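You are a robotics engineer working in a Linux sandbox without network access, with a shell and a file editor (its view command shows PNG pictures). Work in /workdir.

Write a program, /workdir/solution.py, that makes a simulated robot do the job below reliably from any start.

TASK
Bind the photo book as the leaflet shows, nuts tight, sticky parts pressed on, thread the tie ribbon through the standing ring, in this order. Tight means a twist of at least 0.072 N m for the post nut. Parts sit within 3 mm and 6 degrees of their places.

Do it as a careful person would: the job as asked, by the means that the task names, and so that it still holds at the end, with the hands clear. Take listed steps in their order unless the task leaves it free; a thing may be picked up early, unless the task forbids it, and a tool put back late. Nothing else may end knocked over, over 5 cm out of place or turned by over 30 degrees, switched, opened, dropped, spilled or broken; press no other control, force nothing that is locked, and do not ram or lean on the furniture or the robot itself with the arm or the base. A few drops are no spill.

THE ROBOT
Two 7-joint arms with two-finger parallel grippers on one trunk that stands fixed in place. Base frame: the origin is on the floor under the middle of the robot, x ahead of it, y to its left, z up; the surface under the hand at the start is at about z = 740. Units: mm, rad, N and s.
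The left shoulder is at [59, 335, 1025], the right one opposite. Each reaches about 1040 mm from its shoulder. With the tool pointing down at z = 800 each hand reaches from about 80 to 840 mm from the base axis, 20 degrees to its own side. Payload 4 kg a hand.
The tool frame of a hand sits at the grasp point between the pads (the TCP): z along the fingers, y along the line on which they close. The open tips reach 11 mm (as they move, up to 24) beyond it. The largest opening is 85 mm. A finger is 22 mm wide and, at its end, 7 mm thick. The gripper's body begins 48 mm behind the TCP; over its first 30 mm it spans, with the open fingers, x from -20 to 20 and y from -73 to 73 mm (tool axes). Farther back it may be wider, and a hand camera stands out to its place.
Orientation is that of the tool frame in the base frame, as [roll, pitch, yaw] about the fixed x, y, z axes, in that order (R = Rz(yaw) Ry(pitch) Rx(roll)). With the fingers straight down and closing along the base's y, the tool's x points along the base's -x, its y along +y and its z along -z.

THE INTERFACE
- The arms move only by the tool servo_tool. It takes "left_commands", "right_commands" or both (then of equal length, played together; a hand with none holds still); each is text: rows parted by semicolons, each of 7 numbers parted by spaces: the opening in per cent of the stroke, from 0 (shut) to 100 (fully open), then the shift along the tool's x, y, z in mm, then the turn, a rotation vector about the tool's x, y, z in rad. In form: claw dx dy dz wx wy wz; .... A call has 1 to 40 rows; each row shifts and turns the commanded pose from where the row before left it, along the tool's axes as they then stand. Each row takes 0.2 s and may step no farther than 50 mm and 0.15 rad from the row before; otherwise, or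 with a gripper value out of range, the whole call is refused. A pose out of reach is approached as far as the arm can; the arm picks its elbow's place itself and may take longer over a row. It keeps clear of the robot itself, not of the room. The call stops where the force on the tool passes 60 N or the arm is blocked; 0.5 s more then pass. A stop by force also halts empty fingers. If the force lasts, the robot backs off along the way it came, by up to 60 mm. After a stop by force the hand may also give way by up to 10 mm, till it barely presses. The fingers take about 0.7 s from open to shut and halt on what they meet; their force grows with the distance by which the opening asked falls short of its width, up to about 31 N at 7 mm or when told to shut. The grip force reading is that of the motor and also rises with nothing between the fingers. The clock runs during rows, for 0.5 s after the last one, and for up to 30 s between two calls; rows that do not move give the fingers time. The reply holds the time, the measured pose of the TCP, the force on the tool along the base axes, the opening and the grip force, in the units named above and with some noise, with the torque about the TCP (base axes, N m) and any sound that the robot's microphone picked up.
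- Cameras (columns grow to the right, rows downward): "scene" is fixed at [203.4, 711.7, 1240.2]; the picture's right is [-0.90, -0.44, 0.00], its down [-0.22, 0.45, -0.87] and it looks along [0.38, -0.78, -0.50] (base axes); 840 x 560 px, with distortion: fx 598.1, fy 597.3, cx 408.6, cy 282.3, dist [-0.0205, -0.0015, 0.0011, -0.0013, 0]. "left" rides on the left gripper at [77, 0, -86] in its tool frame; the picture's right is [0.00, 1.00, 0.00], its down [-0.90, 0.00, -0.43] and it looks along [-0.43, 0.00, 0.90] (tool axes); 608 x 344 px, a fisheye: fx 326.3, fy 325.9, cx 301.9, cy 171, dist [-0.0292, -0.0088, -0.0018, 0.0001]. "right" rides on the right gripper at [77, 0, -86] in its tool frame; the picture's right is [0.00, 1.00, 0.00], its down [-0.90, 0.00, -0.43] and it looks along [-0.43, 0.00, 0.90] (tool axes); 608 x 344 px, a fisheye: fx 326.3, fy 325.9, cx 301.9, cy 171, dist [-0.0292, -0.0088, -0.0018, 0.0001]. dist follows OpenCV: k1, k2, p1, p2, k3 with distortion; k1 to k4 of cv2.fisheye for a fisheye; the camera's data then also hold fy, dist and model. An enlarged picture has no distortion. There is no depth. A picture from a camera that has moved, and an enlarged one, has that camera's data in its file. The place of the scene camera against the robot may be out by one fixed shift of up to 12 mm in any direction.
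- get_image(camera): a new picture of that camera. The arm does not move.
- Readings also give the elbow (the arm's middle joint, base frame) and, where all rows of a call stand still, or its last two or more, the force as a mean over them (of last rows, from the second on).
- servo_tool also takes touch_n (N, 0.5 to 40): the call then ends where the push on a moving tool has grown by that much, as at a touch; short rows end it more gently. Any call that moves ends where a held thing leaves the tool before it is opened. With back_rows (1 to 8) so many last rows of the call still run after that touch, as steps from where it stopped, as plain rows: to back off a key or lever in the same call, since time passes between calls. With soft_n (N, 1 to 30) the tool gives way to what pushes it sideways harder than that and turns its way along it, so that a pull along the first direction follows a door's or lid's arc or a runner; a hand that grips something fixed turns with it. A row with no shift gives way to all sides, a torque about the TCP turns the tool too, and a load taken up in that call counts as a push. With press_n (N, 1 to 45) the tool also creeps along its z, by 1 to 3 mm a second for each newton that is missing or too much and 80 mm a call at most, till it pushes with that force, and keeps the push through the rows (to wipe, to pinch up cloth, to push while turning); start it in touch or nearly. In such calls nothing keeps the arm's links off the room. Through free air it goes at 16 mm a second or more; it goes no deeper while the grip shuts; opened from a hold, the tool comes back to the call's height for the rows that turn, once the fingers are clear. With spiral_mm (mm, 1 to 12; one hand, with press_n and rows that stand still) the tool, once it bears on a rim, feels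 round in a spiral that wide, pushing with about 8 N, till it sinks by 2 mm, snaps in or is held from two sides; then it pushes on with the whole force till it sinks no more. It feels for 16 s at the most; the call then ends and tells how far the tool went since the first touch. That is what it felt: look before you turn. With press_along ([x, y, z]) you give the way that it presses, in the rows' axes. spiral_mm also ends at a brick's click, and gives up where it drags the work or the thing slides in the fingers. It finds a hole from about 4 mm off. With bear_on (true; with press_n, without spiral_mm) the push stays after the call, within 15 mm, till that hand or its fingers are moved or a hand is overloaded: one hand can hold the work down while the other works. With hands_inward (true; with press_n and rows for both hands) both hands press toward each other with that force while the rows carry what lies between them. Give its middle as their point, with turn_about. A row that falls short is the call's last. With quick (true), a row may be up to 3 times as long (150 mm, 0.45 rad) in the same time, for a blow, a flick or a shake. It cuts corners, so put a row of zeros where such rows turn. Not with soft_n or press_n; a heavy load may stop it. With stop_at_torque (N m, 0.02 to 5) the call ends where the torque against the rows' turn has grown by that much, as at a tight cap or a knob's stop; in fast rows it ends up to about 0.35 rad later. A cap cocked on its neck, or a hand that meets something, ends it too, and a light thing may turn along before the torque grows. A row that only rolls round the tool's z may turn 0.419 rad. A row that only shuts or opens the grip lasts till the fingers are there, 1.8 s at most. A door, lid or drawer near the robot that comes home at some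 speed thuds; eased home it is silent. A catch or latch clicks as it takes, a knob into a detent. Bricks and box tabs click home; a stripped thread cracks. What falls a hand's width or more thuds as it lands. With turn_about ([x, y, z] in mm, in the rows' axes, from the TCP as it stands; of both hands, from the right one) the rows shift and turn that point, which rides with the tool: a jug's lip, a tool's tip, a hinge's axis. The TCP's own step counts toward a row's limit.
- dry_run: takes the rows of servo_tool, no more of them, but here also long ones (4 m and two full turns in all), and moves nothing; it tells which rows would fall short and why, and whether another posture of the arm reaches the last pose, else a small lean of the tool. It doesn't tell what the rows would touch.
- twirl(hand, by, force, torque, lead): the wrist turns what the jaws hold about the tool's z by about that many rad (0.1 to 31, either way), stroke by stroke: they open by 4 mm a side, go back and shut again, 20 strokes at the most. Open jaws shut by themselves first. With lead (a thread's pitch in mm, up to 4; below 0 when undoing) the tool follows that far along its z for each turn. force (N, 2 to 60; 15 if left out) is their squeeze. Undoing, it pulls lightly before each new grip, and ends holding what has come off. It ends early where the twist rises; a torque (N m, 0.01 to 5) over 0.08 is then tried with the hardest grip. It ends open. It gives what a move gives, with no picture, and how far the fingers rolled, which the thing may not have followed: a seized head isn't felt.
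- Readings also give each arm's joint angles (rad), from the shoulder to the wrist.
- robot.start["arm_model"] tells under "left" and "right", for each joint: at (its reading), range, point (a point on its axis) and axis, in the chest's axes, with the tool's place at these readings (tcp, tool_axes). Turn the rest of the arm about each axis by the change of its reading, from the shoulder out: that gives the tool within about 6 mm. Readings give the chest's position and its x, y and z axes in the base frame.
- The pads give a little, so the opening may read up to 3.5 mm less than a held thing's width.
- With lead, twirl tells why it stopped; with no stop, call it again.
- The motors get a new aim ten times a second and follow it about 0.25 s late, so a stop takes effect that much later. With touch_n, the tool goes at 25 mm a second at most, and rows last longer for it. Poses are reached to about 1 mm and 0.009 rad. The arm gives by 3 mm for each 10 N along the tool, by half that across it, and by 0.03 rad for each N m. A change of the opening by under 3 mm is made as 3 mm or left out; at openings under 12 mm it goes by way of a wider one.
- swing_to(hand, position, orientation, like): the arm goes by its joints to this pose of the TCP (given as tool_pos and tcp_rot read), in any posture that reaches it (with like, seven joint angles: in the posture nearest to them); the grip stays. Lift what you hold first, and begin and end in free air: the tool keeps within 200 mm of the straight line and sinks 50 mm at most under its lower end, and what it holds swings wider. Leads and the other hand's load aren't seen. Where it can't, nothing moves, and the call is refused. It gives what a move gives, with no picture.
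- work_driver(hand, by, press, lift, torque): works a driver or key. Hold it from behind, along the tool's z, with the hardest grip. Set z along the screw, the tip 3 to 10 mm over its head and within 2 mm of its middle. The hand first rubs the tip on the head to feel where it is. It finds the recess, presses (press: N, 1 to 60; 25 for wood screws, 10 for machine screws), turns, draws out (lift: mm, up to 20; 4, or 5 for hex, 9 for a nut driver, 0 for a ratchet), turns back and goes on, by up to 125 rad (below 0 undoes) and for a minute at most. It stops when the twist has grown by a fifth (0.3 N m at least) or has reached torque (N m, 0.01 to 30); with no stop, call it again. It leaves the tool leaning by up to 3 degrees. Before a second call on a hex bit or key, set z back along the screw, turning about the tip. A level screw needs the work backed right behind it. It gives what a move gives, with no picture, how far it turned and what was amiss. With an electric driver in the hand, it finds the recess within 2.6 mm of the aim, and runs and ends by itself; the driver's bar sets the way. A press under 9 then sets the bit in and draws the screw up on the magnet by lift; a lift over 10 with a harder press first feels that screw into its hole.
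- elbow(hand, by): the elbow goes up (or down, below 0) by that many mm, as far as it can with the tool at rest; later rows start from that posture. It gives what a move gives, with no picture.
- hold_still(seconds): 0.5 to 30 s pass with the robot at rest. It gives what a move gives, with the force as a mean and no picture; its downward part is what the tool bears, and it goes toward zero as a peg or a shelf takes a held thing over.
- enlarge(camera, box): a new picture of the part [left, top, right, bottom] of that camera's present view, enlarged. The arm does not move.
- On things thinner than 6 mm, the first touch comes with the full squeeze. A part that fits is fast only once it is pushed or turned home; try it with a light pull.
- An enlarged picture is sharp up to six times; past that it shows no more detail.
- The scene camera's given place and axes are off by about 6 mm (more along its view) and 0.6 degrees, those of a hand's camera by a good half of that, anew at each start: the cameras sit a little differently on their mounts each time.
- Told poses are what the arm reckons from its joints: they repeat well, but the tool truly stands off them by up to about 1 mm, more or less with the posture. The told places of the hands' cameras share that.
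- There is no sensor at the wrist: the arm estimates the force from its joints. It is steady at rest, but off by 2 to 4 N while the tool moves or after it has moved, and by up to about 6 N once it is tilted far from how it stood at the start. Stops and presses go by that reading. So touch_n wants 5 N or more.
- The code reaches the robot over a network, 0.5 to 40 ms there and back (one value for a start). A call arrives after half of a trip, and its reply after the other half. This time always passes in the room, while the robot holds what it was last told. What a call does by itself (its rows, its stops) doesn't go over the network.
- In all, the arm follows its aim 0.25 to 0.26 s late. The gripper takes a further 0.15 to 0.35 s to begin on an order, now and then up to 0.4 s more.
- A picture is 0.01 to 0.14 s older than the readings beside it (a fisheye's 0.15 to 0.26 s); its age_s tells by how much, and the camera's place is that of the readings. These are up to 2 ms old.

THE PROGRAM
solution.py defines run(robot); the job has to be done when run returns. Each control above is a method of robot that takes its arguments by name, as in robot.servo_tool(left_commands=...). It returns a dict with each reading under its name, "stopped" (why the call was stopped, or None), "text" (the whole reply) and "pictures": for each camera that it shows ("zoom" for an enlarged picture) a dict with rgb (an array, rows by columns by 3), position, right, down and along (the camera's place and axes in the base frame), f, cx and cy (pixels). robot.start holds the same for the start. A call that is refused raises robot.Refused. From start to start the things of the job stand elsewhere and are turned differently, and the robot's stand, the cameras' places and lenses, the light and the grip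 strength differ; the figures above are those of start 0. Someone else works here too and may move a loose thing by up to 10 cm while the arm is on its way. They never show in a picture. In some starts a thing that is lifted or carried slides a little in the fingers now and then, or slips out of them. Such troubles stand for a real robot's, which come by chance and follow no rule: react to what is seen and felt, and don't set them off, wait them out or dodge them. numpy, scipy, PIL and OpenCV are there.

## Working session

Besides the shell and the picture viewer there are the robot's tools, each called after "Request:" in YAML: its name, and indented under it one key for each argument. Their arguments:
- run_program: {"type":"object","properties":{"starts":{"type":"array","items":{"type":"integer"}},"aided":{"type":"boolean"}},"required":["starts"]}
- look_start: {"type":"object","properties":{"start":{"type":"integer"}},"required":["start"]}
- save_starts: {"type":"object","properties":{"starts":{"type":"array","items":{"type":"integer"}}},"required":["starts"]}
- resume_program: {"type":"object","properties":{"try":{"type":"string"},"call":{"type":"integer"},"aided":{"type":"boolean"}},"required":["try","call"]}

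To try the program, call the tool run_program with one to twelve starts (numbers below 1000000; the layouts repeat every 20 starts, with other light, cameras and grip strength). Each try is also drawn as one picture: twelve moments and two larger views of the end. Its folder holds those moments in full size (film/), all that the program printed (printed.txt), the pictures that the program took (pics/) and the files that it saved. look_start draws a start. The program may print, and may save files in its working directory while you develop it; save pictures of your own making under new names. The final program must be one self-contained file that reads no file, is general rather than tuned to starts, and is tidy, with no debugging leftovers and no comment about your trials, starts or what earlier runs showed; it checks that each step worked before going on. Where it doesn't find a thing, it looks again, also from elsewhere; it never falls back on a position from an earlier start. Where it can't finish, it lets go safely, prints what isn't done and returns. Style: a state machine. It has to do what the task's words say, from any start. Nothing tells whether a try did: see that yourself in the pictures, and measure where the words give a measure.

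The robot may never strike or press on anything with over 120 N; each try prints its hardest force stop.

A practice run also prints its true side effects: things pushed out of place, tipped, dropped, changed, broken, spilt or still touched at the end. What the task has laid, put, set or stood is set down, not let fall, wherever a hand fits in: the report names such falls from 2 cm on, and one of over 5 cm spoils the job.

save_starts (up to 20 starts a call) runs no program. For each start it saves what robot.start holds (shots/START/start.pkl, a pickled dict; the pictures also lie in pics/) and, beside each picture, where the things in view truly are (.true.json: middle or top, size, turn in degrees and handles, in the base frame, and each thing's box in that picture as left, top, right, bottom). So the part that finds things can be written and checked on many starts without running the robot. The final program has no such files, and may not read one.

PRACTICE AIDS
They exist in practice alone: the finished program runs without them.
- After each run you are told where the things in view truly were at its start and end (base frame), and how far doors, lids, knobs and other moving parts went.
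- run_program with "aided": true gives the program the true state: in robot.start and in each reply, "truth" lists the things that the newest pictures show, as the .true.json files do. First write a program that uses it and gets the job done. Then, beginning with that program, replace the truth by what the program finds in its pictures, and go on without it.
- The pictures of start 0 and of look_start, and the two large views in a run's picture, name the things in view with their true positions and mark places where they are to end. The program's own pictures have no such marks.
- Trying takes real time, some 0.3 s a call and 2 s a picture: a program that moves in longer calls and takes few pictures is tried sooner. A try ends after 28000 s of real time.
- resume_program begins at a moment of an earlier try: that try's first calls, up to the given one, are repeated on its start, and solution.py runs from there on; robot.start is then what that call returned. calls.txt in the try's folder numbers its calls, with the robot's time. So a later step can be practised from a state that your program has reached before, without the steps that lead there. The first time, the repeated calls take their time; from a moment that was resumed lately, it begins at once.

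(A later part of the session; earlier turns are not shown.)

```bash
cd /workdir; cat src/e_hand.py; cat src/d_parts.py
```

```text
# ---------------------------------------------------------------- handling the parts

HOVER = 35.0
SLANT = math.atan2(0.90, 0.43)
LEANS = np.radians([0, 8, -8, 14, -14, 20, -20, 25, -25])
STEEPEST_LEAN = math.radians(65)
HOOP_WIDTH = 18.0
SWING_SAG = 55.0


class Sighting(NamedTuple):
    """A part, its measured pose, and the views that show it."""

    part: Part
    pose: np.ndarray
    views: list


class Grip(NamedTuple):
    """The tool's pose in a part's frame, the width that the jaws meet there, and the room they leave.

    A grip with a drawback is used only where that spares as much hindrance.
    """

    pose: np.ndarray
    width: float
    play: float = 14.0
    drawback: float = 0.0


def upending_grip(pose, height, closing, width, side=1):
    """A grip from above on a tilted thing, from which a lean about the closing line stands it up."""
    down = -unit(UP - closing * (UP @ closing))
    toward_top = np.cross(closing, down)
    slant = toward_top @ pose[:3, 2]
    way = np.sign(slant) if abs(slant) > 0.25 else side
    tips = apply(pose, (0, 0, height)) + 7 * slant * toward_top + (4 + 2 * abs(slant)) * down
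    tool = pose_of(np.c_[way * toward_top, way * closing, down], tips) @ shift(0, 0, -tip_reach(width))
    return Grip(inverse(pose) @ tool, width, 10)


def upending_grips(part, pose):
    """The ways to take a nut or the ring, however it lies."""
    width = part.holds[0].width
    if part is RING:
        ways = [(pose[:3, 1], width)] if abs(pose[2, 1]) < 0.45 else []
        ways += [(pose[:3, 0], HOOP_WIDTH)] if abs(pose[2, 0]) < 0.45 else []
        return [upending_grip(pose, HOOP_HEIGHT, closing, across, side)
                for closing, across in ways or [(pose[:3, 1], width)] for side in (1, -1)]
    if abs(pose[2, 2]) < 0.97:
        return [upending_grip(pose, NUT_HEIGHT / 2, unit(np.cross(UP, pose[:3, 2])), width)]
    grips = [upending_grip(pose, NUT_HEIGHT / 2, closing, width) for closing in around(24)]
    return [Grip(grip.pose @ shift(aside, 0, -higher), width, grip.play, 0.04 * abs(aside) + 0.1 * higher)
            for grip in grips for aside in (0, 5, -5) for higher in (0, 4)]


def hindrances(sighting, grips, missed):
    """For each grip, how much stands in the way of the fingers; below 1 means next to nothing."""
    if len(sighting.views) < 2:
        return np.zeros(len(grips))
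    part, pose, views = sighting
    points = brinks(views, place(pose), part.radius + 20, np.arange(pose[2, 3] - 12, pose[2, 3] + 50))
    points = points[apply(inverse(pose), points)[:, 2] > 1.2] if tilt(pose) < 0.6 else points
    scores = []
    for grip in grips:
        tips = pose @ grip.pose @ shift(0, 0, tip_reach(grip.width))
        x, y, z = apply(inverse(tips), points).T
        outer = (grip.width + grip.play) / 2 + 7.5 + 0.55 * np.maximum(-z - 12, 0)
        beside = np.maximum(abs(x) - 11, abs(y) - outer)[(z < -1) & (abs(y) > grip.width / 2 + 2.5)]
        sides = grip.width / 2 + np.array([4, 8, 12])
        soles = apply(tips, lattice(span(9, 3), np.r_[-sides, sides]))
        covered = min(1 - view.share(WOOD, soles) - view.share(GREY, soles) for view in views)
        tried = sum(gap(place(tool), place(tips)) < 10 and abs(tool[:3, 1] @ tips[:3, 1]) > 0.88 for tool in missed)
        scores.append((np.sum(beside < 0) + 0.05 * np.sum(beside < 5)) / 25 + 2 * covered + 3 * tried + grip.drawback)
    return np.array(scores)


class Hand(Arm):
    """An arm that measures parts from close by, takes them and puts them down."""

    def __init__(self, link, side):
        super().__init__(link, side)
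        self.part = self.hold = self.source = self.overview = None
        self.held_width, self.missed = 0.0, []

    def look_round(self, point, radius):
        """Views of a point from three sides."""
        return [self.watch(point, radius, max(225, 2.8 * radius), self.sign * yaw, SLANT) for yaw in np.radians([220, 10, 115])]

    def look_down(self, point, radius, distance=200):
        return self.watch(point, radius, distance, self.sign * math.pi / 2)

    def inspect(self, part, guess, thorough=False):
        """Measures a part that seems to lie at a pose; None if it is not there."""
        if part.body is None:
            view = self.look_down(part.middle(guess), part.radius)
            guess = nearest_spot(part, view, guess)
            if guess is None:
                return None
            pose, share = fit_edges([view], part.edges, guess, LYING_AT_ANY_HEIGHT, (4, 2, 1, 1))
            if share > 0.87 and on_rack(pose) and not thorough:
                return Sighting(part, pose, [view])
        views = self.look_round(part.middle(guess), part.radius + 25)
        pose = part.measure(part, views, guess)
        return None if pose is None else Sighting(part, pose, views)

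    def suits(self, *poses):
        return all(self.chain.reach(pose) <= EASY_REACH + 5 and self.can_work(pose) for pose in poses)

    def level_grip(self, sighting, hold, goal, yaws):
        """A grip that takes a part to a goal, leaning no more than the reach asks for, or None."""
        x, y, z = hold.point
        for lean, yaw in itertools.product(LEANS, yaws):
            lowest = z if on_rack(sighting.pose) else 11 * abs(math.sin(lean)) - 1
            grip = pinch((x, y, max(z, lowest)), hold.yaw + yaw, hold.width, lean)
            if self.suits(sighting.pose @ grip, goal @ grip):
                return Grip(grip, hold.width)
        return None

    def shallow_grip(self, sighting, hold, goal, yaws):
        """A grip for a part that leaves the finger tips no room to lean in, or None."""
        for yaw in yaws:
            tool = self.eased(goal @ pinch(hold.point, hold.yaw + yaw, hold.width), place(goal))
            grip = inverse(goal) @ raised(tool, 8 * math.sin(math.pi - tilt(tool)))
            if self.can_work(sighting.pose @ grip) and self.can_work(tool):
                return Grip(grip, hold.width)
        return None

    def take(self, sighting, grip):
        """Closes the jaws on a part, if it still lies where it was seen, and lifts it."""
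        part, pose, _ = sighting
        self.opening = grip.width + grip.play
        self.travel(pose @ grip.pose @ shift(0, 0, -HOVER))
        self.wait()
        pose = confirm(part, self.look(part.middle(pose), part.radius + 5), pose)
        if pose is None:
            raise Trouble(f"the {part.name} has moved")
        target = pose @ grip.pose
        self.missed.append(target)
        if not self.go(target @ shift(0, 0, 6 - HOVER), target, pace=3, touch_n=7):
            if np.linalg.norm(place(self.pose) - place(target)) > 2:
                raise Trouble(f"the fingers meet something beside the {part.name}")
            self.go(self.pose @ shift(0, 0, -0.5))
        self.jaws(grip.width - part.squeeze)
        if not -min(3, 0.5 * grip.width) < self.width - grip.width < 1.8:
            raise Trouble(f"the jaws have not closed on the {part.name}")
        self.part, self.hold, self.source, self.held_width = part, inverse(self.pose) @ pose, self.pose, self.width
        self.missed.clear()
        self.move(raised(self.pose, HOVER), pace=8)
        self.check_hold()

    def holds(self):
        return self.part is not None and abs(self.width - self.held_width) < min(1.5, 0.5 * self.held_width)

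    def check_hold(self):
        if not self.holds():
            raise Trouble(f"the {self.part.name} has slipped from the fingers")

    def aim_for(self, goal):
        """The tool pose that brings the held part to a pose."""
        return goal @ inverse(self.hold)

    def carry(self, target):
        """Takes the held part to a tool pose, no higher than it has to go."""
        height = max(self.pose[2, 3], target[2, 3])
        if np.linalg.norm(rotation_between(self.pose, target)) < 0.6:
            self.move(self.overhead(self.pose, height), self.overhead(target, height), target)
        else:
            self.travel(target, height + SWING_SAG)
        self.wait()
        self.check_hold()

    def regauge(self, view=None):
        """Measures how the part sits between the fingers now."""
        part, guess = self.part, self.pose @ self.hold
        view = view or self.look(apply(guess, (0, 0, part.thickness)), part.radius)
        slid = clearest([view], part.edges, variations(guess, x=span(6, 0.5)))
        fits = [fit_edges([view], part.edges, start, BETWEEN_PADS, (2, 1, 1)) for start in (guess, slid)]
        pose, share = fits[1] if fits[1][1] > fits[0][1] + 0.15 else fits[0]
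        if share < 0.45:
            raise Trouble(f"the {part.name} has shifted in the fingers")
        self.hold = inverse(self.pose) @ pose

    def approach(self, target, heights):
        """Comes down over a pose in steps, each of which improves the aim."""
        for height in heights:
            self.move(raised(target, height), pace=10)

    def lower(self, target, force=6):
        """Goes down slowly, and tells whether it got there without touching anything."""
        return self.go(target, pace=1, touch_n=force)

    def withdraw(self):
        self.move(raised(self.pose, 20), self.overhead(self.pose, self.pose[2, 3] + HOVER + 10, UTMOST_REACH), pace=10)

    def release(self, by=10):
        self.jaws(max(self.width + by, 16))
        self.part = None
        self.withdraw()

    def set_down(self, target):
        """Lowers the held part until it bears, near a tool pose, and lets go."""
        self.carry(raised(target, 20))
        self.move(raised(target, 5), pace=5)
        self.lower(raised(target, -4), 5)
        self.release()

    def stand_up(self, spot):
        """Sets the held nut or ring down on its foot."""
        targets = [self.aim_for(spot @ turn(0, 0, yaw)) for yaw in span(math.pi, math.pi / 6)[1:]]
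        for target in sorted(targets, key=lambda pose: (0.2 * pose[:3, 0] + pose[:3, 2]) @ spot[:3, 0]):
            excess = np.linalg.norm(lean_of(target)) - STEEPEST_LEAN
            if excess > 0:
                target = raised(swung(target, self.part.middle(spot), excess * unit(lean_of(target))), 3)
            if self.suits(target):
                return self.set_down(target)
        raise Trouble(f"the {self.side} arm cannot stand the {self.part.name} up")

    def push(self, force):
        """Comes down on what lies just below, and presses on it without dragging it along."""
        self.wait(3)
        idle = self.reading("force")[2]
        if self.lower(raised(self.pose, -14), 5):
            raise Trouble("there is nothing to press on")
        spot = place(self.pose)
        inward = unit((self.chain.shoulder - spot) * (1, 1, 0))
        steps = []
        while len(steps) < 14 and self.reading("force")[2] - idle < force:
            steps.append(self.pose[:3, :3].T @ ((spot - place(self.pose)) * (0.7, 0.7, 0) + 0.6 * inward - 2.5 * UP))
            if self.play([[*steps[-1], 0, 0, 0]] + [[0] * 6] * 2)["stopped"]:
                raise Trouble("the press was stopped")
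        self.wait(10)
        pressed = self.reading("force")[2] - idle > 0.8 * force
        self.play([[*-step, 0, 0, 0] for step in reversed(steps)] + [[0] * 6])
        self.forget_aim()
        if not pressed:
            raise Trouble("the press has not built up")

    def press(self, point, yaw, force=22):
        """Presses on a point with the shut finger tips."""
        target = self.eased(pinch(point, yaw, 0), point, 0.3)
        self.opening = 0
        self.travel(raised(target, HOVER))
        self.approach(target, (8, 6, 4.5))
        self.push(force)
        self.withdraw()

    def let_go(self):
        """Puts back what the hand holds, opens it and takes it up out of the way."""
        if self.holds():
            self.go(raised(self.pose, HOVER), pace=8)
            self.set_down(self.source)
        else:
            self.part = None
            self.jaws(min(self.width, self.opening) + 8)
            self.go(raised(self.pose, HOVER), pace=8)


# ---------------------------------------------------------------- the parts

# A part's origin is the middle of its underside. Its x runs along the book from the posts to the
# tags. The jig's origin is that of the back cover lying in it.

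BOARD = 746.0
RACK = 754.0
JIG_HEIGHT = 790.0
JIG_FLOOR = -38.0
JIG_BASE = shift(0, -40, JIG_FLOOR)
JIG_SIZE = (190, 210)
POSTS = np.array([(-44, 19, 0), (-44, -19, 0)], float)
POST_TOP = 38.0
HOOP_HEIGHT = 12.0
NUT_HEIGHT = 11.0

GREY = Tint((-0.05, 0.05), (-0.04, 0.04), 0.3)
WOOD = Tint((0.05, 0.7), (-0.46, -0.11))
BRASS = Tint((-0.1, 0.8), (-9.0, -0.21), yellow=0.19)
PINK = Tint((-0.14, 0.5), (0.045, 0.24), 0.45)
PALE = Tint((-0.2, 0.55), (0.025, 0.3), 0.6)
CREAM = Tint((-0.18, 0.09), (-0.13, 0.12), 0.55)
RED = Tint((0.55, 9.0), (-0.1, 0.5))
GREEN = Tint((-0.6, -0.12), (-0.4, -0.1), 0.3)
BLUE = Tint((-0.5, -0.08), (0.1, 0.6))
YELLOW = Tint((-0.3, 0.16), (-9.0, -0.33))
PURPLE = Tint((-0.04, 0.5), (0.24, 9.0))
ORANGE = Tint((0.12, 0.7), (-0.5, -0.2))
TEAL = Tint((-9.0, -0.35), (-0.2, 0.2))


def holes_at(x, z):
    return np.concatenate([circle((x, y, z), HOLE_RADIUS, inward=True) for y in POSTS[:, 1]])


def page_edges():
    """The outline of a page; beside the photo it must not be taken for the photo's own."""
    edges = np.r_[rectangle(108, 58, 2, 2), holes_at(-44, 2)]
    edges[edges[:, 0] > -32, 10] = 1.0
    return edges


def heart_corners():
    lobe = [(7.5 + 7.5 * math.cos(a), 5.5 + 7.5 * math.sin(a)) for a in np.radians(np.arange(-45, 166, 15))]
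    return [(0, -13)] + lobe + [(-x, y) for x, y in reversed(lobe)]


def post_edges(posts, lowest):
    """The edges of posts from a height up, as seen from an eye."""
    heights = np.arange(max(lowest, POST_TOP - 16), POST_TOP - 1.4, 1.0)
    tips = [circle(post + POST_TOP * UP, 1.5, room=1.3) for post in posts]
    return lambda eye: np.concatenate(tips + [cylinder_sides(eye, post, 2.5, heights) for post in posts])


JIG_EDGES = rectangle(*JIG_SIZE, JIG_FLOOR - 1, 11, 4, (0, -40))
TAG_EDGES = np.r_[polygon([(35, 11), (26, 20), (-35, 20), (-35, -20), (26, -20), (35, -11)], 1.5, 1.5),
                  circle((24, 0, 1.8), 7, inward=True)]
GREEN_TAG_EDGES = np.r_[TAG_EDGES[TAG_EDGES[:, 0] > 9], rectangle(39.4, 36, 1.5, 0, middle=(-13.3, 0))]
GREEN_TAG_HEAD = np.r_[polygon([(35, 11), (26, 20), (7, 20), (7, -20), (26, -20), (35, -11)], 1.5, 1.5),
                       circle((24, 0, 1.8), 7, inward=True)]
COVER_EDGES = rectangle(108, 58, 3, 3)
NUT_EDGES = np.r_[circle((0, 0, NUT_HEIGHT), 2.8, inward=True), circle((0, 0, NUT_HEIGHT), 6.7, room=1.2)]
HOOP = around(24)[:, [0, 2, 1]] * 8 + HOOP_HEIGHT * UP
HOOP_SPOKES = unit(HOOP - HOOP_HEIGHT * UP)
HOOP_EDGES = np.concatenate([edge_rows(HOOP + out * HOOP_SPOKES + (0, side, 0), unit(out * HOOP_SPOKES + (0, side, 0)), UP)
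                             for out in (-1, 1) for side in (-1.2, 1.2)])

COVER_BODY = lattice((-54, 54), (-29, 29), (2, 3))
RING_BODY = lattice((-10.8, 10.8), (-10.8, 10.8), (0.1, 2.9))
NUT_BODY = np.concatenate([around(20) * radius + z * UP for radius, z in ((5.8, 0), (7.6, 3.6), (7.6, 10.3), (6.7, 11))])


class Hold(NamedTuple):
    """Where on a part the finger tips meet, the jaws' yaw there, and the width between them."""

    point: tuple
    width: float
    yaw: float = 0.0


@dataclasses.dataclass(frozen=True, eq=False)
class Part:
    """What a part looks like and how it is taken.

    spot yields rough poses from any view, and measure gives an exact one from three views, or None.
    The first hold is the one that the part is put in place by. A part with a body has been tipped
    out, and may lie any way up.
    """

    name: str
    tint: Tint
    spot: Callable
    measure: Callable
    radius: float
    thickness: float
    holds: list
    squeeze: float = 5.0
    edges: np.ndarray = None
    outline: np.ndarray = None
    body: np.ndarray = None
    holes: float = 0.0
    pattern: float = 4.0

    def middle(self, pose):
        return apply(pose, (0, 0, self.thickness / 2))


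def spot_jig(view):
    """Where a wide view shows a wooden plate of the size of the jig's base, or None."""
    for patch in patches(view, solid(view, WOOD, 4, 8), JIG_HEIGHT + JIG_FLOOR, 25000, 46000):
        middle, sides, angle = cv2.minAreaRect(patch[:, :2].astype(np.float32))
        if abs(min(sides) - 190) < 14 and abs(max(sides) - 210) < 14:
            yaw = math.radians(angle + (90 if sides[0] > sides[1] else 0))
            return level(*middle, JIG_HEIGHT + JIG_FLOOR, wrap(yaw + math.pi / 2, math.pi) - math.pi / 2) @ inverse(JIG_BASE)
    return None


def shows_sheet(part, view, pose):
    """Whether a sheet's own colour shows between its holes."""
    return view.share(part.tint, apply(pose, lattice(part.holes + span(6, 2), span(10, 2), part.thickness))) > 0.55


def spot_sheets(part, view, z):
    holes = find_holes(view, level(*view.middle[:2], z + part.thickness), view.radius)
    for a, b in hole_pairs(holes, 3.5):
        across = holes[b] - holes[a]
        middle = view.eye + ((holes[a] + holes[b]) / 2 - view.eye) * HOLE_SPACING / np.linalg.norm(across)
        yaw = wrap(math.atan2(across[1], across[0]), math.pi) - math.pi / 2
        poses = np.array([level(*middle, way) @ shift(-part.holes, 0, -part.thickness) for way in (yaw, yaw + math.pi)])
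        pose = clearest([view], part.edges, poses, 1.5) if part.holes else poses[0]
        if shows_sheet(part, view, pose):
            yield pose


def spot_shapes(part, view, z):
    mask = solid(view, part.tint, part.pattern, 4)
    outline = (part.edges if part.outline is None else part.outline)[::2]
    size, middle = np.ptp(outline[:, :2], axis=0), shift(*outline[:, :2].mean(0), 0)
    outline, slack = np.c_[apply(inverse(middle), outline[:, :3]), outline[:, 3:]], span(size.max() / 4, size.max() / 32)
    for patch in patches(view, mask, z + part.thickness, 0.3 * size.prod(), 1.6 * size.prod()):
        poses = variations(level(*patch.mean(0)[:2], z), x=slack, y=slack, yaw=span(math.pi, 0.12))
        pose, score = best_cover(view, mask, outline, poses, 2.5)
        if score > 0.3:
            poses = variations(pose, x=span(6, 1), y=span(5, 1), yaw=np.r_[span(0.12, 0.03), math.pi + span(0.12, 0.03)])
            yield clearest([view], part.edges[::2], poses @ inverse(middle), 1.0)


def spot_brass(part, view, z):
    for patch in patches(view, solid(view, BRASS, 4, 4.5), z, 90, 900):
        extent = 2 * cv2.minEnclosingCircle(patch[:, :2].astype(np.float32))[1]
        if part is NUT or extent > 20:
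            yield level(*patch.mean(0) - part.thickness / 2 * UP)


def nearest_spot(part, view, guess):
    return min(part.spot(part, view, guess[2, 3]), key=lambda pose: gap(place(pose), place(guess)), default=None)


def on_rack(pose):
    return abs(pose[2, 3] - RACK) < 2 and tilt(pose) < 0.05


def measure_flat(part, views, guess):
    spots = [(view, nearest_spot(part, view, guess)) for view in views]
    spots = [(view, pose) for view, pose in spots if pose is not None and gap(place(pose), place(guess)) < 22]
    if not spots:
        return None
    middle = crossing([(view, apply(pose, (0, 0, part.thickness))) for view, pose in spots])
    poses = np.concatenate([variations(level(*middle, heading(pose)), x=span(2, 2), y=span(2, 2), z=span(3, 3),
                                       roll=span(0.72, 0.12), pitch=span(0.4, 0.1)) for _, pose in spots])
    pose = clearest(views, part.edges[::3], poses @ shift(0, 0, -part.thickness), 1.5)
    pose, share = fit_edges(views, part.edges, pose, ANY_WAY, (4, 3, 2, 1, 1))
    return pose if share > 0.55 else None


def blob_middle(views, tint, near, within):
    """The point at which the views' rays through the nearest blob of a tint meet."""
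    sights = []
    for view in views:
        blobs = [patch.mean(0) for patch in patches(view, solid(view, tint, 4, 4.5), near[2], 70)]
        blob = min(blobs, key=lambda middle: gap(middle, near), default=None)
        if blob is not None and gap(blob, near) < within:
            sights.append((view, blob))
    return crossing(sights) if len(sights) > 1 else None


def measure_cover(part, views, guess):
    guess = nearest_spot(part, views[0], guess)
    if guess is None:
        return None
    pose, _ = fit_body(views, part.tint, part.body, variations(guess, z=span(10, 5), roll=span(0.2, 0.2), pitch=span(0.2, 0.2)), 3)
    pose, share = fit_edges(views, part.edges, pose, ANY_WAY, (3, 2, 1, 1))
    posts = lattice(POSTS[0, 0], POSTS[:, 1], np.arange(8, 36, 2))
    ways = [pose, pose @ turn(0, 0, math.pi)]
    shown = [np.mean([view.share(BRASS, apply(way, posts)) for view in views]) for way in ways]
    return ways[np.argmax(shown)] if share > 0.5 and max(shown) > 0.4 else None


def tumbled(middle, height, spins):
    """Poses in which a thing may lie with its middle, at a height above its foot, near a point."""
    slants = [(0, 0)] + [(yaw, slant) for yaw in span(math.pi, math.pi / 6)[1:] for slant in (0.4, 0.8, 1.2, 1.6)]
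    return [level(*middle + offset, yaw) @ turn(slant, 0, 0) @ level(0, 0, -height, spin)
            for yaw, slant in slants for spin in spins for offset in (np.zeros(3), *(2.5 * around(4)))]


def upright_nut(views, guess):
    """The pose of a nut that stands on its collar near a pose, going by its top face, or None."""
    pose = clearest(views, NUT_EDGES, variations(levelled(guess), x=span(2, 0.5), y=span(2, 0.5), z=span(6, 1)))
    pose, share = fit_edges(views, NUT_EDGES, pose, leeway(2, 2, 2, 0, 0, 0), (1.2, 1, 1))
    return pose if share > 0.6 else None


def measure_nut(part, views, guess):
    middle = blob_middle(views, BRASS, part.middle(guess), 20)
    if middle is None:
        return None
    pose, share = fit_body(views, BRASS, part.body, tumbled(middle, 6.5, [0]))
    standing = upright_nut(views, level(*middle - 6.5 * UP)) if share < 0.8 or abs(pose[2, 2]) > 0.95 else None
    return standing if standing is not None else pose if share > 0.6 else None


def measure_ring(part, views, guess):
    middle = blob_middle(views, BRASS, place(guess), 20)
    if middle is None:
        return None
    pose, share = fit_body(views, BRASS, part.body, tumbled(middle, 1.5, span(0.6, 0.3)), 12)
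    ways = [pose @ shift(0, 0, 1.5) @ turn(flip, 0, 0) @ level(0, 0, -1.5, spin)
            for flip in (0, math.pi) for spin in (0, math.pi / 2)]
    ways = np.array([way for way in ways if apply(way, HOOP)[:, 2].min() > TABLE - 2] or ways)
    return clearest(views, HOOP_EDGES, ways, 1.0) if share > 0.5 else None


def confirm(part, view, pose):
    """The pose of a measured part as one more view shows it, or None if it is no longer there."""
    if part.tint is BRASS:
        misses = outline_misses(view, distance_outside(view, BRASS), part.body, pose[None])
        return pose if np.mean(abs(misses) < 1.2) > 0.3 else None
    pose, share = fit_edges([view], part.edges, pose, LYING, (3, 2, 1, 1))
    return pose if share > 0.45 else None


def measure_posts(view, book, posts, lowest):
    """The pose of the book, going by what shows of its posts above a height, or None."""
    edges = post_edges(posts, lowest)
    pose = clearest([view], edges, variations(book, x=span(4, 0.4), y=span(4, 0.4)))
    pose, share = fit_edges([view], edges, pose, leeway(3, 3, 0, 0, 0, len(posts) - 1), (1.2, 1.2, 1.2))
    return pose if share > 0.35 else None


def holds_across(width, z, *places):
    return [Hold((x, 0, z), width) for x in places]


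def page(name, tint):
    return Part(f"{name} page", tint, spot_sheets, measure_flat, 70, 2, holds_across(58, -2.5, -40, -15, 15, 42),
                edges=page_edges(), holes=-44)


QUARTER = math.pi / 2
PAGES = [page("blue", BLUE), page("yellow", YELLOW), page("purple", PURPLE), page("orange", ORANGE), page("teal", TEAL)]
SPACER = Part("spacer", CREAM, spot_sheets, measure_flat, 45, 3,
              holds_across(58, -2, 0) + [Hold((0, y, -2), 20, QUARTER) for y in (0, 22, -22)],
              edges=np.r_[rectangle(20, 58, 3, 3), holes_at(0, 3)])
FRONT_COVER = Part("front cover", PINK, spot_sheets, measure_flat, 70, 3, holds_across(58, -2, -40, -15, 15, 42),
                   edges=np.r_[COVER_EDGES, holes_at(-44, 3)], holes=-44)
BACK_COVER = Part("back cover", PINK, spot_shapes, measure_cover, 70, 3, holds_across(42.5, 16, -44), 8,
                  COVER_EDGES, body=COVER_BODY)
GREEN_TAG = Part("green tag", GREEN, spot_shapes, measure_flat, 55, 1.5, holds_across(40, -2.5, 28, 0, -26), 4,
                 GREEN_TAG_EDGES, GREEN_TAG_HEAD)
WHITE_TAG = Part("white tag", PALE, spot_shapes, measure_flat, 55, 1.5, holds_across(40, -2.5, 23, 0, -26), 4,
                 TAG_EDGES, pattern=14)
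HEART = Part("heart", RED, spot_shapes, measure_flat, 30, 4, [Hold((0, 0, 0.8), 26), Hold((0, 5, 0.8), 30, QUARTER)], 4,
             polygon(heart_corners(), 4, 4, 1))
RING = Part("standing ring", BRASS, spot_brass, measure_ring, 30, 3, holds_across(2.1, 4, 0), body=RING_BODY)
NUT = Part("nut", BRASS, spot_brass, measure_nut, 22, NUT_HEIGHT, holds_across(15, 2, 0), edges=NUT_EDGES, body=NUT_BODY)
```

```bash
cd /workdir; sed -n 1,330p src/f_job.py
```

```text
# ---------------------------------------------------------------- the job

SHEETS = [sheet for leaf in PAGES for sheet in (leaf, SPACER)] + [FRONT_COVER]
FLOORS = np.cumsum([BACK_COVER.thickness] + [sheet.thickness for sheet in SHEETS])
STACK_TOP = FLOORS[-1]
THREAD_PITCH = 0.8
NUT_TORQUE = 0.1
ATTEMPTS = 5
BOTH_WAYS = (0, math.pi)

GREEN_TAG_SEAT = shift(45.5, 0, -1.35)
HEART_SEAT = shift(-11, 0, 3)
WHITE_TAG_SEAT = shift(45, 0, 3)
RING_SEAT = shift(34, 0, 4.5)

COVER_SPOT = shift(-35, -110, JIG_FLOOR)
RING_SPOT = shift(42, -103, JIG_FLOOR)
NUT_SPOTS = [shift(80, -128, JIG_FLOOR), shift(80, -82, JIG_FLOOR)]


class State(enum.Enum):
    FIND_JIG = "finding the jig"
    CALIBRATE = "measuring the cameras"
    PARK_COVER = "laying out the back cover"
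    PARK_RING = "laying out the standing ring"
    PARK_NUT = "laying out the nuts"
    GREEN_TAG = "laying the green tag in the jig"
    BACK_COVER = "laying the back cover in the jig"
    PRESS_COVER = "pressing the back cover on the green tag"
    SHEET = "stacking the pages, the spacers and the front cover"
    SQUARE = "squaring the stack"
    SET_NUT = "setting the nuts on the posts"
    TIGHTEN_NUT = "tightening the nuts"
    HEART = "sticking on the heart"
    WHITE_TAG = "sticking on the white tag"
    RING = "sticking on the standing ring"
    RIBBON = "threading the ribbon"
    DONE = "done"
    GIVEN_UP = "given up"


def offset(goal, pose):
    """How far a pose is off its goal: sideways, in height, in heading and in tilt (degrees)."""
    miss = inverse(goal) @ pose
    return np.array([gap(place(miss), (0, 0)), abs(miss[2, 3]), *np.degrees([abs(heading(miss)), tilt(miss)])])


class Job:
    """The steps of the leaflet. Each state's method checks its work and returns the next state."""

    def __init__(self, robot):
        link = Link(robot)
        self.left, self.right = self.hands = Hand(link, "left"), Hand(link, "right")
        self.active = None
        self.jig = self.cover = self.front = self.ring = self.home = None
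        self.nuts = [None] * len(POSTS)
        self.books, self.left_at, self.emptied, self.faults = {}, {}, [], []
        self.laid = self.tight = self.failures = 0
        self.nut_height = POST_TOP

    # ------------------------------------------------------------ finding and taking

    def rest(self, hand):
        y = hand.sign * 335 if self.jig is None else self.jig[1, 3] + hand.sign * 380
        hand.travel(level(390, y, 940, hand.sign * QUARTER) @ FINGERS_DOWN)

    def use(self, hand):
        """Hands the table over to one arm."""
        if self.active is not hand:
            self.rest(self.left if hand is self.right else self.right)
            self.active = hand
        return hand

    def nearer_hand(self, point):
        return min(self.hands, key=lambda hand: gap(hand.chain.shoulder, point))

    def board(self, hand):
        """The middle of the board on a hand's side of the jig."""
        return apply(self.jig, (-244 * hand.sign, -83, 756.5 - JIG_HEIGHT))

    def is_loose(self, part, pose):
        """Whether a thing at a pose is not the other kit's, not the ribbon and not one that is known."""
        x, y, _ = local = apply(inverse(self.jig), place(pose))
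        if part.tint is BRASS:
            known = [place(thing) for thing in (*self.nuts, self.ring) if thing is not None] + list(apply(self.jig, POSTS))
            return not (y > 70 and (x > 250 or abs(x) < 60)) and all(gap(spot, place(pose)) > 13 for spot in known)
        return not (y > 70 and x > 250) and (part is not SPACER or gap(local, POSTS.mean(0)) > 6)

    def spots(self, part, view):
        """Where a wide view shows a part, on the boards and the table or on the book."""
        top = JIG_HEIGHT + FLOORS[min(self.laid, len(SHEETS))]

        def over_book(pose):
            return (abs(apply(inverse(self.jig), view.on_plane(view.project(place(pose)), top))[:2]) < (80, 45)).all()

        found = [pose for pose in part.spot(part, view, RACK - 2) if not over_book(pose)]
        if self.failures and view.shows(place(self.jig)):
            found += [pose for pose in part.spot(part, view, top) if over_book(pose)]
        return sorted((pose for pose in found if self.is_loose(part, pose)), key=lambda pose: gap(place(pose), place(self.jig)))

    def guesses(self, hand, part):
        """Where a part may be: where it was left or seen before, and then what ever wider looking about shows."""
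        if part in self.left_at:
            yield self.left_at.pop(part)
        if hand.overview is not None and part.body is None and not self.failures:
            yield from [pose for pose in self.spots(part, hand.overview)
                        if all(gap(place(pose), spot) > 15 for spot in self.emptied)][:1]
        for out, ahead, yaw in ((25, 0, 90), (-150, 20, 90), (0, 25, 0), (100, -50, 135), (100, 60, 45),
                                (-230, 0, 45), (-100, -130, 90), (-100, 130, 135)):
            try:
                view = hand.watch(self.board(hand) + (ahead, hand.sign * out, 0), 210, 370, hand.sign * math.radians(yaw))
            except OutOfSight:
                continue
            hand.overview = view if out == 25 else hand.overview
            yield from self.spots(part, view)[:3]

    def find(self, hand, part):
        self.use(hand)
        refuted = []
        for guess in self.guesses(hand, part):
            if sum(gap(place(guess), spot) < 10 for spot in refuted) > 1:
                continue
            try:
                sighting = hand.inspect(part, guess, self.failures > 0)
            except OutOfSight:
                sighting = None
            if sighting is not None:
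                return sighting
            refuted.append(place(guess))
        raise Trouble(f"the {part.name} is not to be seen")

    def pick_up(self, hand, part, goal, yaws, known=None):
        """Takes a flat part by its first hold. If that is barred, the part is first put back by another."""
        make_grip = hand.shallow_grip if part is HEART else hand.level_grip
        for _ in range(3):
            sighting = self.find(hand, part) if known is None else Sighting(part, known, [])
            if len(sighting.views) == 1:
                self.home = sighting.pose
                self.emptied.append(place(self.home))
            home = self.jig @ COVER_SPOT if self.home is None else self.home
            usual = make_grip(sighting, part.holds[0], goal, yaws)
            others = [make_grip(sighting, hold, home, BOTH_WAYS) for hold in part.holds[1:] if len(sighting.views) > 1]
            grips = [usual] * (usual is not None) + [grip._replace(drawback=0.8) for grip in others if grip is not None]
            if not grips:
                raise Trouble(f"the {part.name} lies out of reach")
            grip = grips[hindrances(sighting, grips, hand.missed).argmin()]
            self.left_at[part] = sighting.pose
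            hand.take(sighting, grip)
            if grip is usual:
                return
            hand.set_down(hand.aim_for(home))
            self.left_at[part] = home
        raise Trouble(f"the {part.name} cannot be taken as it has to be")

    def stands_at(self, pose, spot):
        return pose is not None and tilt(pose) < 0.2 and np.linalg.norm(place(pose) - place(self.jig @ spot)) < 9

    def upend(self, part, spot, needed_now):
        """Takes a nut or the ring as it lies, stands it on the jig's base, and returns its pose.

        One that stands wedged in on the bare board stays there until it is needed.
        """
        hand = self.right
        sighting = self.find(hand, part)
        if self.stands_at(sighting.pose, spot):
            return levelled(sighting.pose)
        grips = upending_grips(part, sighting.pose)
        scores = hindrances(sighting, grips, hand.missed)
        if not needed_now and sighting.pose[2, 3] < BOARD + 2 and tilt(sighting.pose) < 0.2 and scores.min() > 1:
            return sighting.pose
        scores += [0.05 * (sighting.pose @ grip.pose)[:3, 0] @ self.jig[:3, 0] for grip in grips]
        grip = next((grips[k] for k in scores.argsort() if hand.suits(sighting.pose @ grips[k].pose)), None)
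        if grip is None:
            raise Trouble(f"the {part.name} lies out of reach")
        self.left_at[part] = sighting.pose
        hand.take(sighting, grip)
        hand.stand_up(self.jig @ spot)
        self.left_at[part] = self.jig @ spot
        sighting = hand.inspect(part, self.jig @ spot)
        if sighting is None or not self.stands_at(sighting.pose, spot):
            raise Trouble(f"the {part.name} does not stand")
        return levelled(sighting.pose)

    # ------------------------------------------------------------ laying and checking

    def measure_jig(self, hand):
        view = hand.look_down(place(self.jig @ JIG_BASE), 150, 300)
        pose = clearest([view], JIG_EDGES, variations(self.jig, x=span(12, 1.5), y=span(12, 1.5), yaw=span(0.06, 0.015)), 1.5)
        pose, _ = fit_edges([view], JIG_EDGES, pose, LYING, (3, 2))
        pose, share = fit_edges([view], JIG_EDGES, pose, leeway(2, 2, 1, 0, 0, 1), (1.5, 1.5))
        if share < 0.6:
            raise Trouble("the jig does not show clearly")
        self.jig = level(*place(pose)[:2], JIG_HEIGHT, heading(pose))

    def measure_laid(self, hand, part, goal):
        """The pose of a flat part that should lie at a goal, or None if it does not show there."""
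        view = hand.look_down(apply(goal, (0, 0, part.thickness)), part.radius + 5)
        guess = clearest([view], part.edges, variations(goal, x=span(4, 1), y=span(4, 1), yaw=span(0.1, 0.025)), 0.7)
        pose, share = fit_edges([view], part.edges, guess, leeway(3, 3, 2, 2, 2, 3), (2, 1, 1, 1))
        return pose if share > 0.5 and (part.spot is not spot_sheets or shows_sheet(part, view, pose)) else None

    def in_place(self, hand, part, goal, limits):
        """The pose of a flat part if it lies at a goal within limits, or else None."""
        pose = self.measure_laid(self.use(hand), part, goal)
        if pose is not None and (offset(goal, pose) > limits).any():
            self.left_at[part] = pose
            return None
        return pose

    def lay(self, hand, part, goal, limits, put):
        """Has a flat part put at a goal, unless a try before has left it there, and returns its pose."""
        pose = self.in_place(hand, part, goal, limits) if self.failures else None
        if pose is None:
            put(self.use(hand), part, goal)
            pose = self.in_place(hand, part, goal, limits)
        if pose is None:
            raise Trouble(f"the {part.name} does not lie in its place")
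        return pose

    def book(self, hand):
        """The back cover's pose as one hand measures it."""
        if hand.side not in self.books:
            cover = self.measure_laid(self.use(hand), BACK_COVER, self.jig)
            if cover is None:
                raise Trouble("the back cover does not show in the jig")
            self.books[hand.side] = levelled(cover)
        return self.books[hand.side]

    def onto_posts(self, hand, seat, posts, floor, depth):
        """Lowers the held part over posts; tells how far it went down on them."""
        for _ in range(3):
            beside = self.book(hand) @ shift(28, 0, POST_TOP + 6) @ seat
            hand.carry(hand.eased(hand.aim_for(beside), place(beside), reach=UTMOST_REACH - 5))
            view = hand.look(apply(self.book(hand), posts.mean(0) + (14, 0, POST_TOP + 3)), 48)
            hand.regauge(view)
            book = measure_posts(view, self.book(hand), posts, floor + 1)
            if book is None:
                raise Trouble("the posts do not show")
            over = raised(book, POST_TOP) @ seat
            target = hand.eased(hand.aim_for(over), place(over), reach=UTMOST_REACH)
            hand.approach(target, (6, 4.5, 3, 1.5))
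            hand.lower(raised(target, -depth), 5)
            hand.check_hold()
            sunk = target[2, 3] - hand.pose[2, 3] + JIG_HEIGHT - book[2, 3]
            if sunk > 1.4:
                self.books[hand.side] = book
                return sunk
            hand.move(raised(target, 6), pace=5)
        raise Trouble(f"the {hand.part.name} does not go onto the posts")

    def put_aside(self, hand, part, goal):
        self.pick_up(hand, part, goal, BOTH_WAYS)
        hand.set_down(hand.aim_for(goal))

    def put_in_recess(self, hand, part, goal):
        self.pick_up(hand, part, goal, BOTH_WAYS)
        hand.carry(hand.aim_for(raised(goal, 16)))
        hand.regauge()
        target = hand.aim_for(goal)
        hand.approach(target, (14, 10, 7, 4))
        hand.lower(raised(target, 0.2))
        hand.go(*(hand.aim_for(goal @ shift(0, way, 0)) for way in (0.8, 0.8, -0.8, -0.8, 0)), pace=1)
        hand.release(6)

    def put_between_guides(self, hand, part, goal):
        self.pick_up(hand, part, goal, BOTH_WAYS[::-1], None if self.failures else self.cover)
        hand.carry(hand.aim_for(raised(goal, 20)))
        hand.regauge()
        target = hand.aim_for(goal)
        hand.approach(target, (18, 16, 14, 12))
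        if not hand.lower(raised(target, 2.5), 8) and hand.pose[2, 3] > target[2, 3] + 4:
            raise Trouble("the back cover does not go between the guides")
        hand.release(12)

    def put_on_posts(self, hand, part, goal):
        floor, seat = FLOORS[self.laid], shift(POSTS[0, 0] - part.holes, 0, 0)
        self.pick_up(hand, part, raised(goal, POST_TOP + 6 - floor), BOTH_WAYS[::-1] if part.holes else BOTH_WAYS)
        self.onto_posts(hand, seat, POSTS, floor, 5)
        lowest = 12 + 12 * math.sin(math.pi - tilt(hand.pose))
        hand.go(hand.aim_for(raised(self.book(hand), max(floor + 3, lowest)) @ seat), pace=3, touch_n=8)
        hand.release(8)

    def put_on_cover(self, hand, part, goal):
        self.pick_up(hand, part, goal, BOTH_WAYS)
        hand.carry(hand.eased(hand.aim_for(raised(goal, 16)), place(goal)))
        if part is not HEART:
            hand.regauge()
        target = hand.eased(hand.aim_for(goal), place(goal))
        hand.approach(target, (10, 7, 5, 3))
        hand.check_hold()
        hand.lower(raised(target, 0.5), 5)
        hand.release(6)

    def stick_on(self, part, seat, glue):
        """Lays a flat sticky part on the front cover and presses on it above its glue."""
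        hand, goal = self.right, self.front_cover() @ seat
        pose = self.lay(hand, part, goal, (2.2, 2, 4.5, 5), self.put_on_cover)
        hand.press(apply(pose, (*glue, part.thickness)), heading(goal))
        if self.in_place(hand, part, goal, (3, 2, 6, 5)) is None:
            self.faults.append(f"the {part.name} has shifted under the press")

    def front_cover(self):
        """The front cover's pose as the right hand measures it."""
        if self.front is None:
            hand = self.use(self.right)
            pose = self.in_place(hand, FRONT_COVER, raised(self.book(hand), FLOORS[-2]), (5, 2.5, 5, 3))
            if pose is None:
                raise Trouble("the front cover does not show on the book")
            self.front = levelled(pose)
        return self.front

    def nut_on_post(self, hand, post):
        """Whether a nut shows on a post; its height there is noted."""
        guess = raised(post, STACK_TOP + 2)
        pose = upright_nut(hand.look_round(NUT.middle(guess), NUT.radius + 10), guess)
        if pose is not None:
            self.nut_height, self.nuts[self.tight] = pose[2, 3] - post[2, 3], pose
        return pose is not None

    def is_threaded(self, hand, hoop):
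        """Whether the ribbon shows low on both sides of the hoop, and well in front of it."""
        views = [self.use(hand).watch(apply(hoop, (20, 0, -15)), 65, 230, hand.sign * yaw, math.radians(55)) for yaw in (0.1, 1.0)]
        blocks = [lattice(x + span(2.5, 0.5), span(8, 0.5), np.arange(-14, -5, 0.5)) for x in (-17, 17)]
        blocks.append(lattice(48 + span(6, 1), span(30, 1), np.arange(-84, 0)))
        return all(len(on_ribbon(views, hoop, block)) > 20 for block in blocks)

    # ------------------------------------------------------------ the states

    def find_jig(self):
        hand = self.use(self.left)
```

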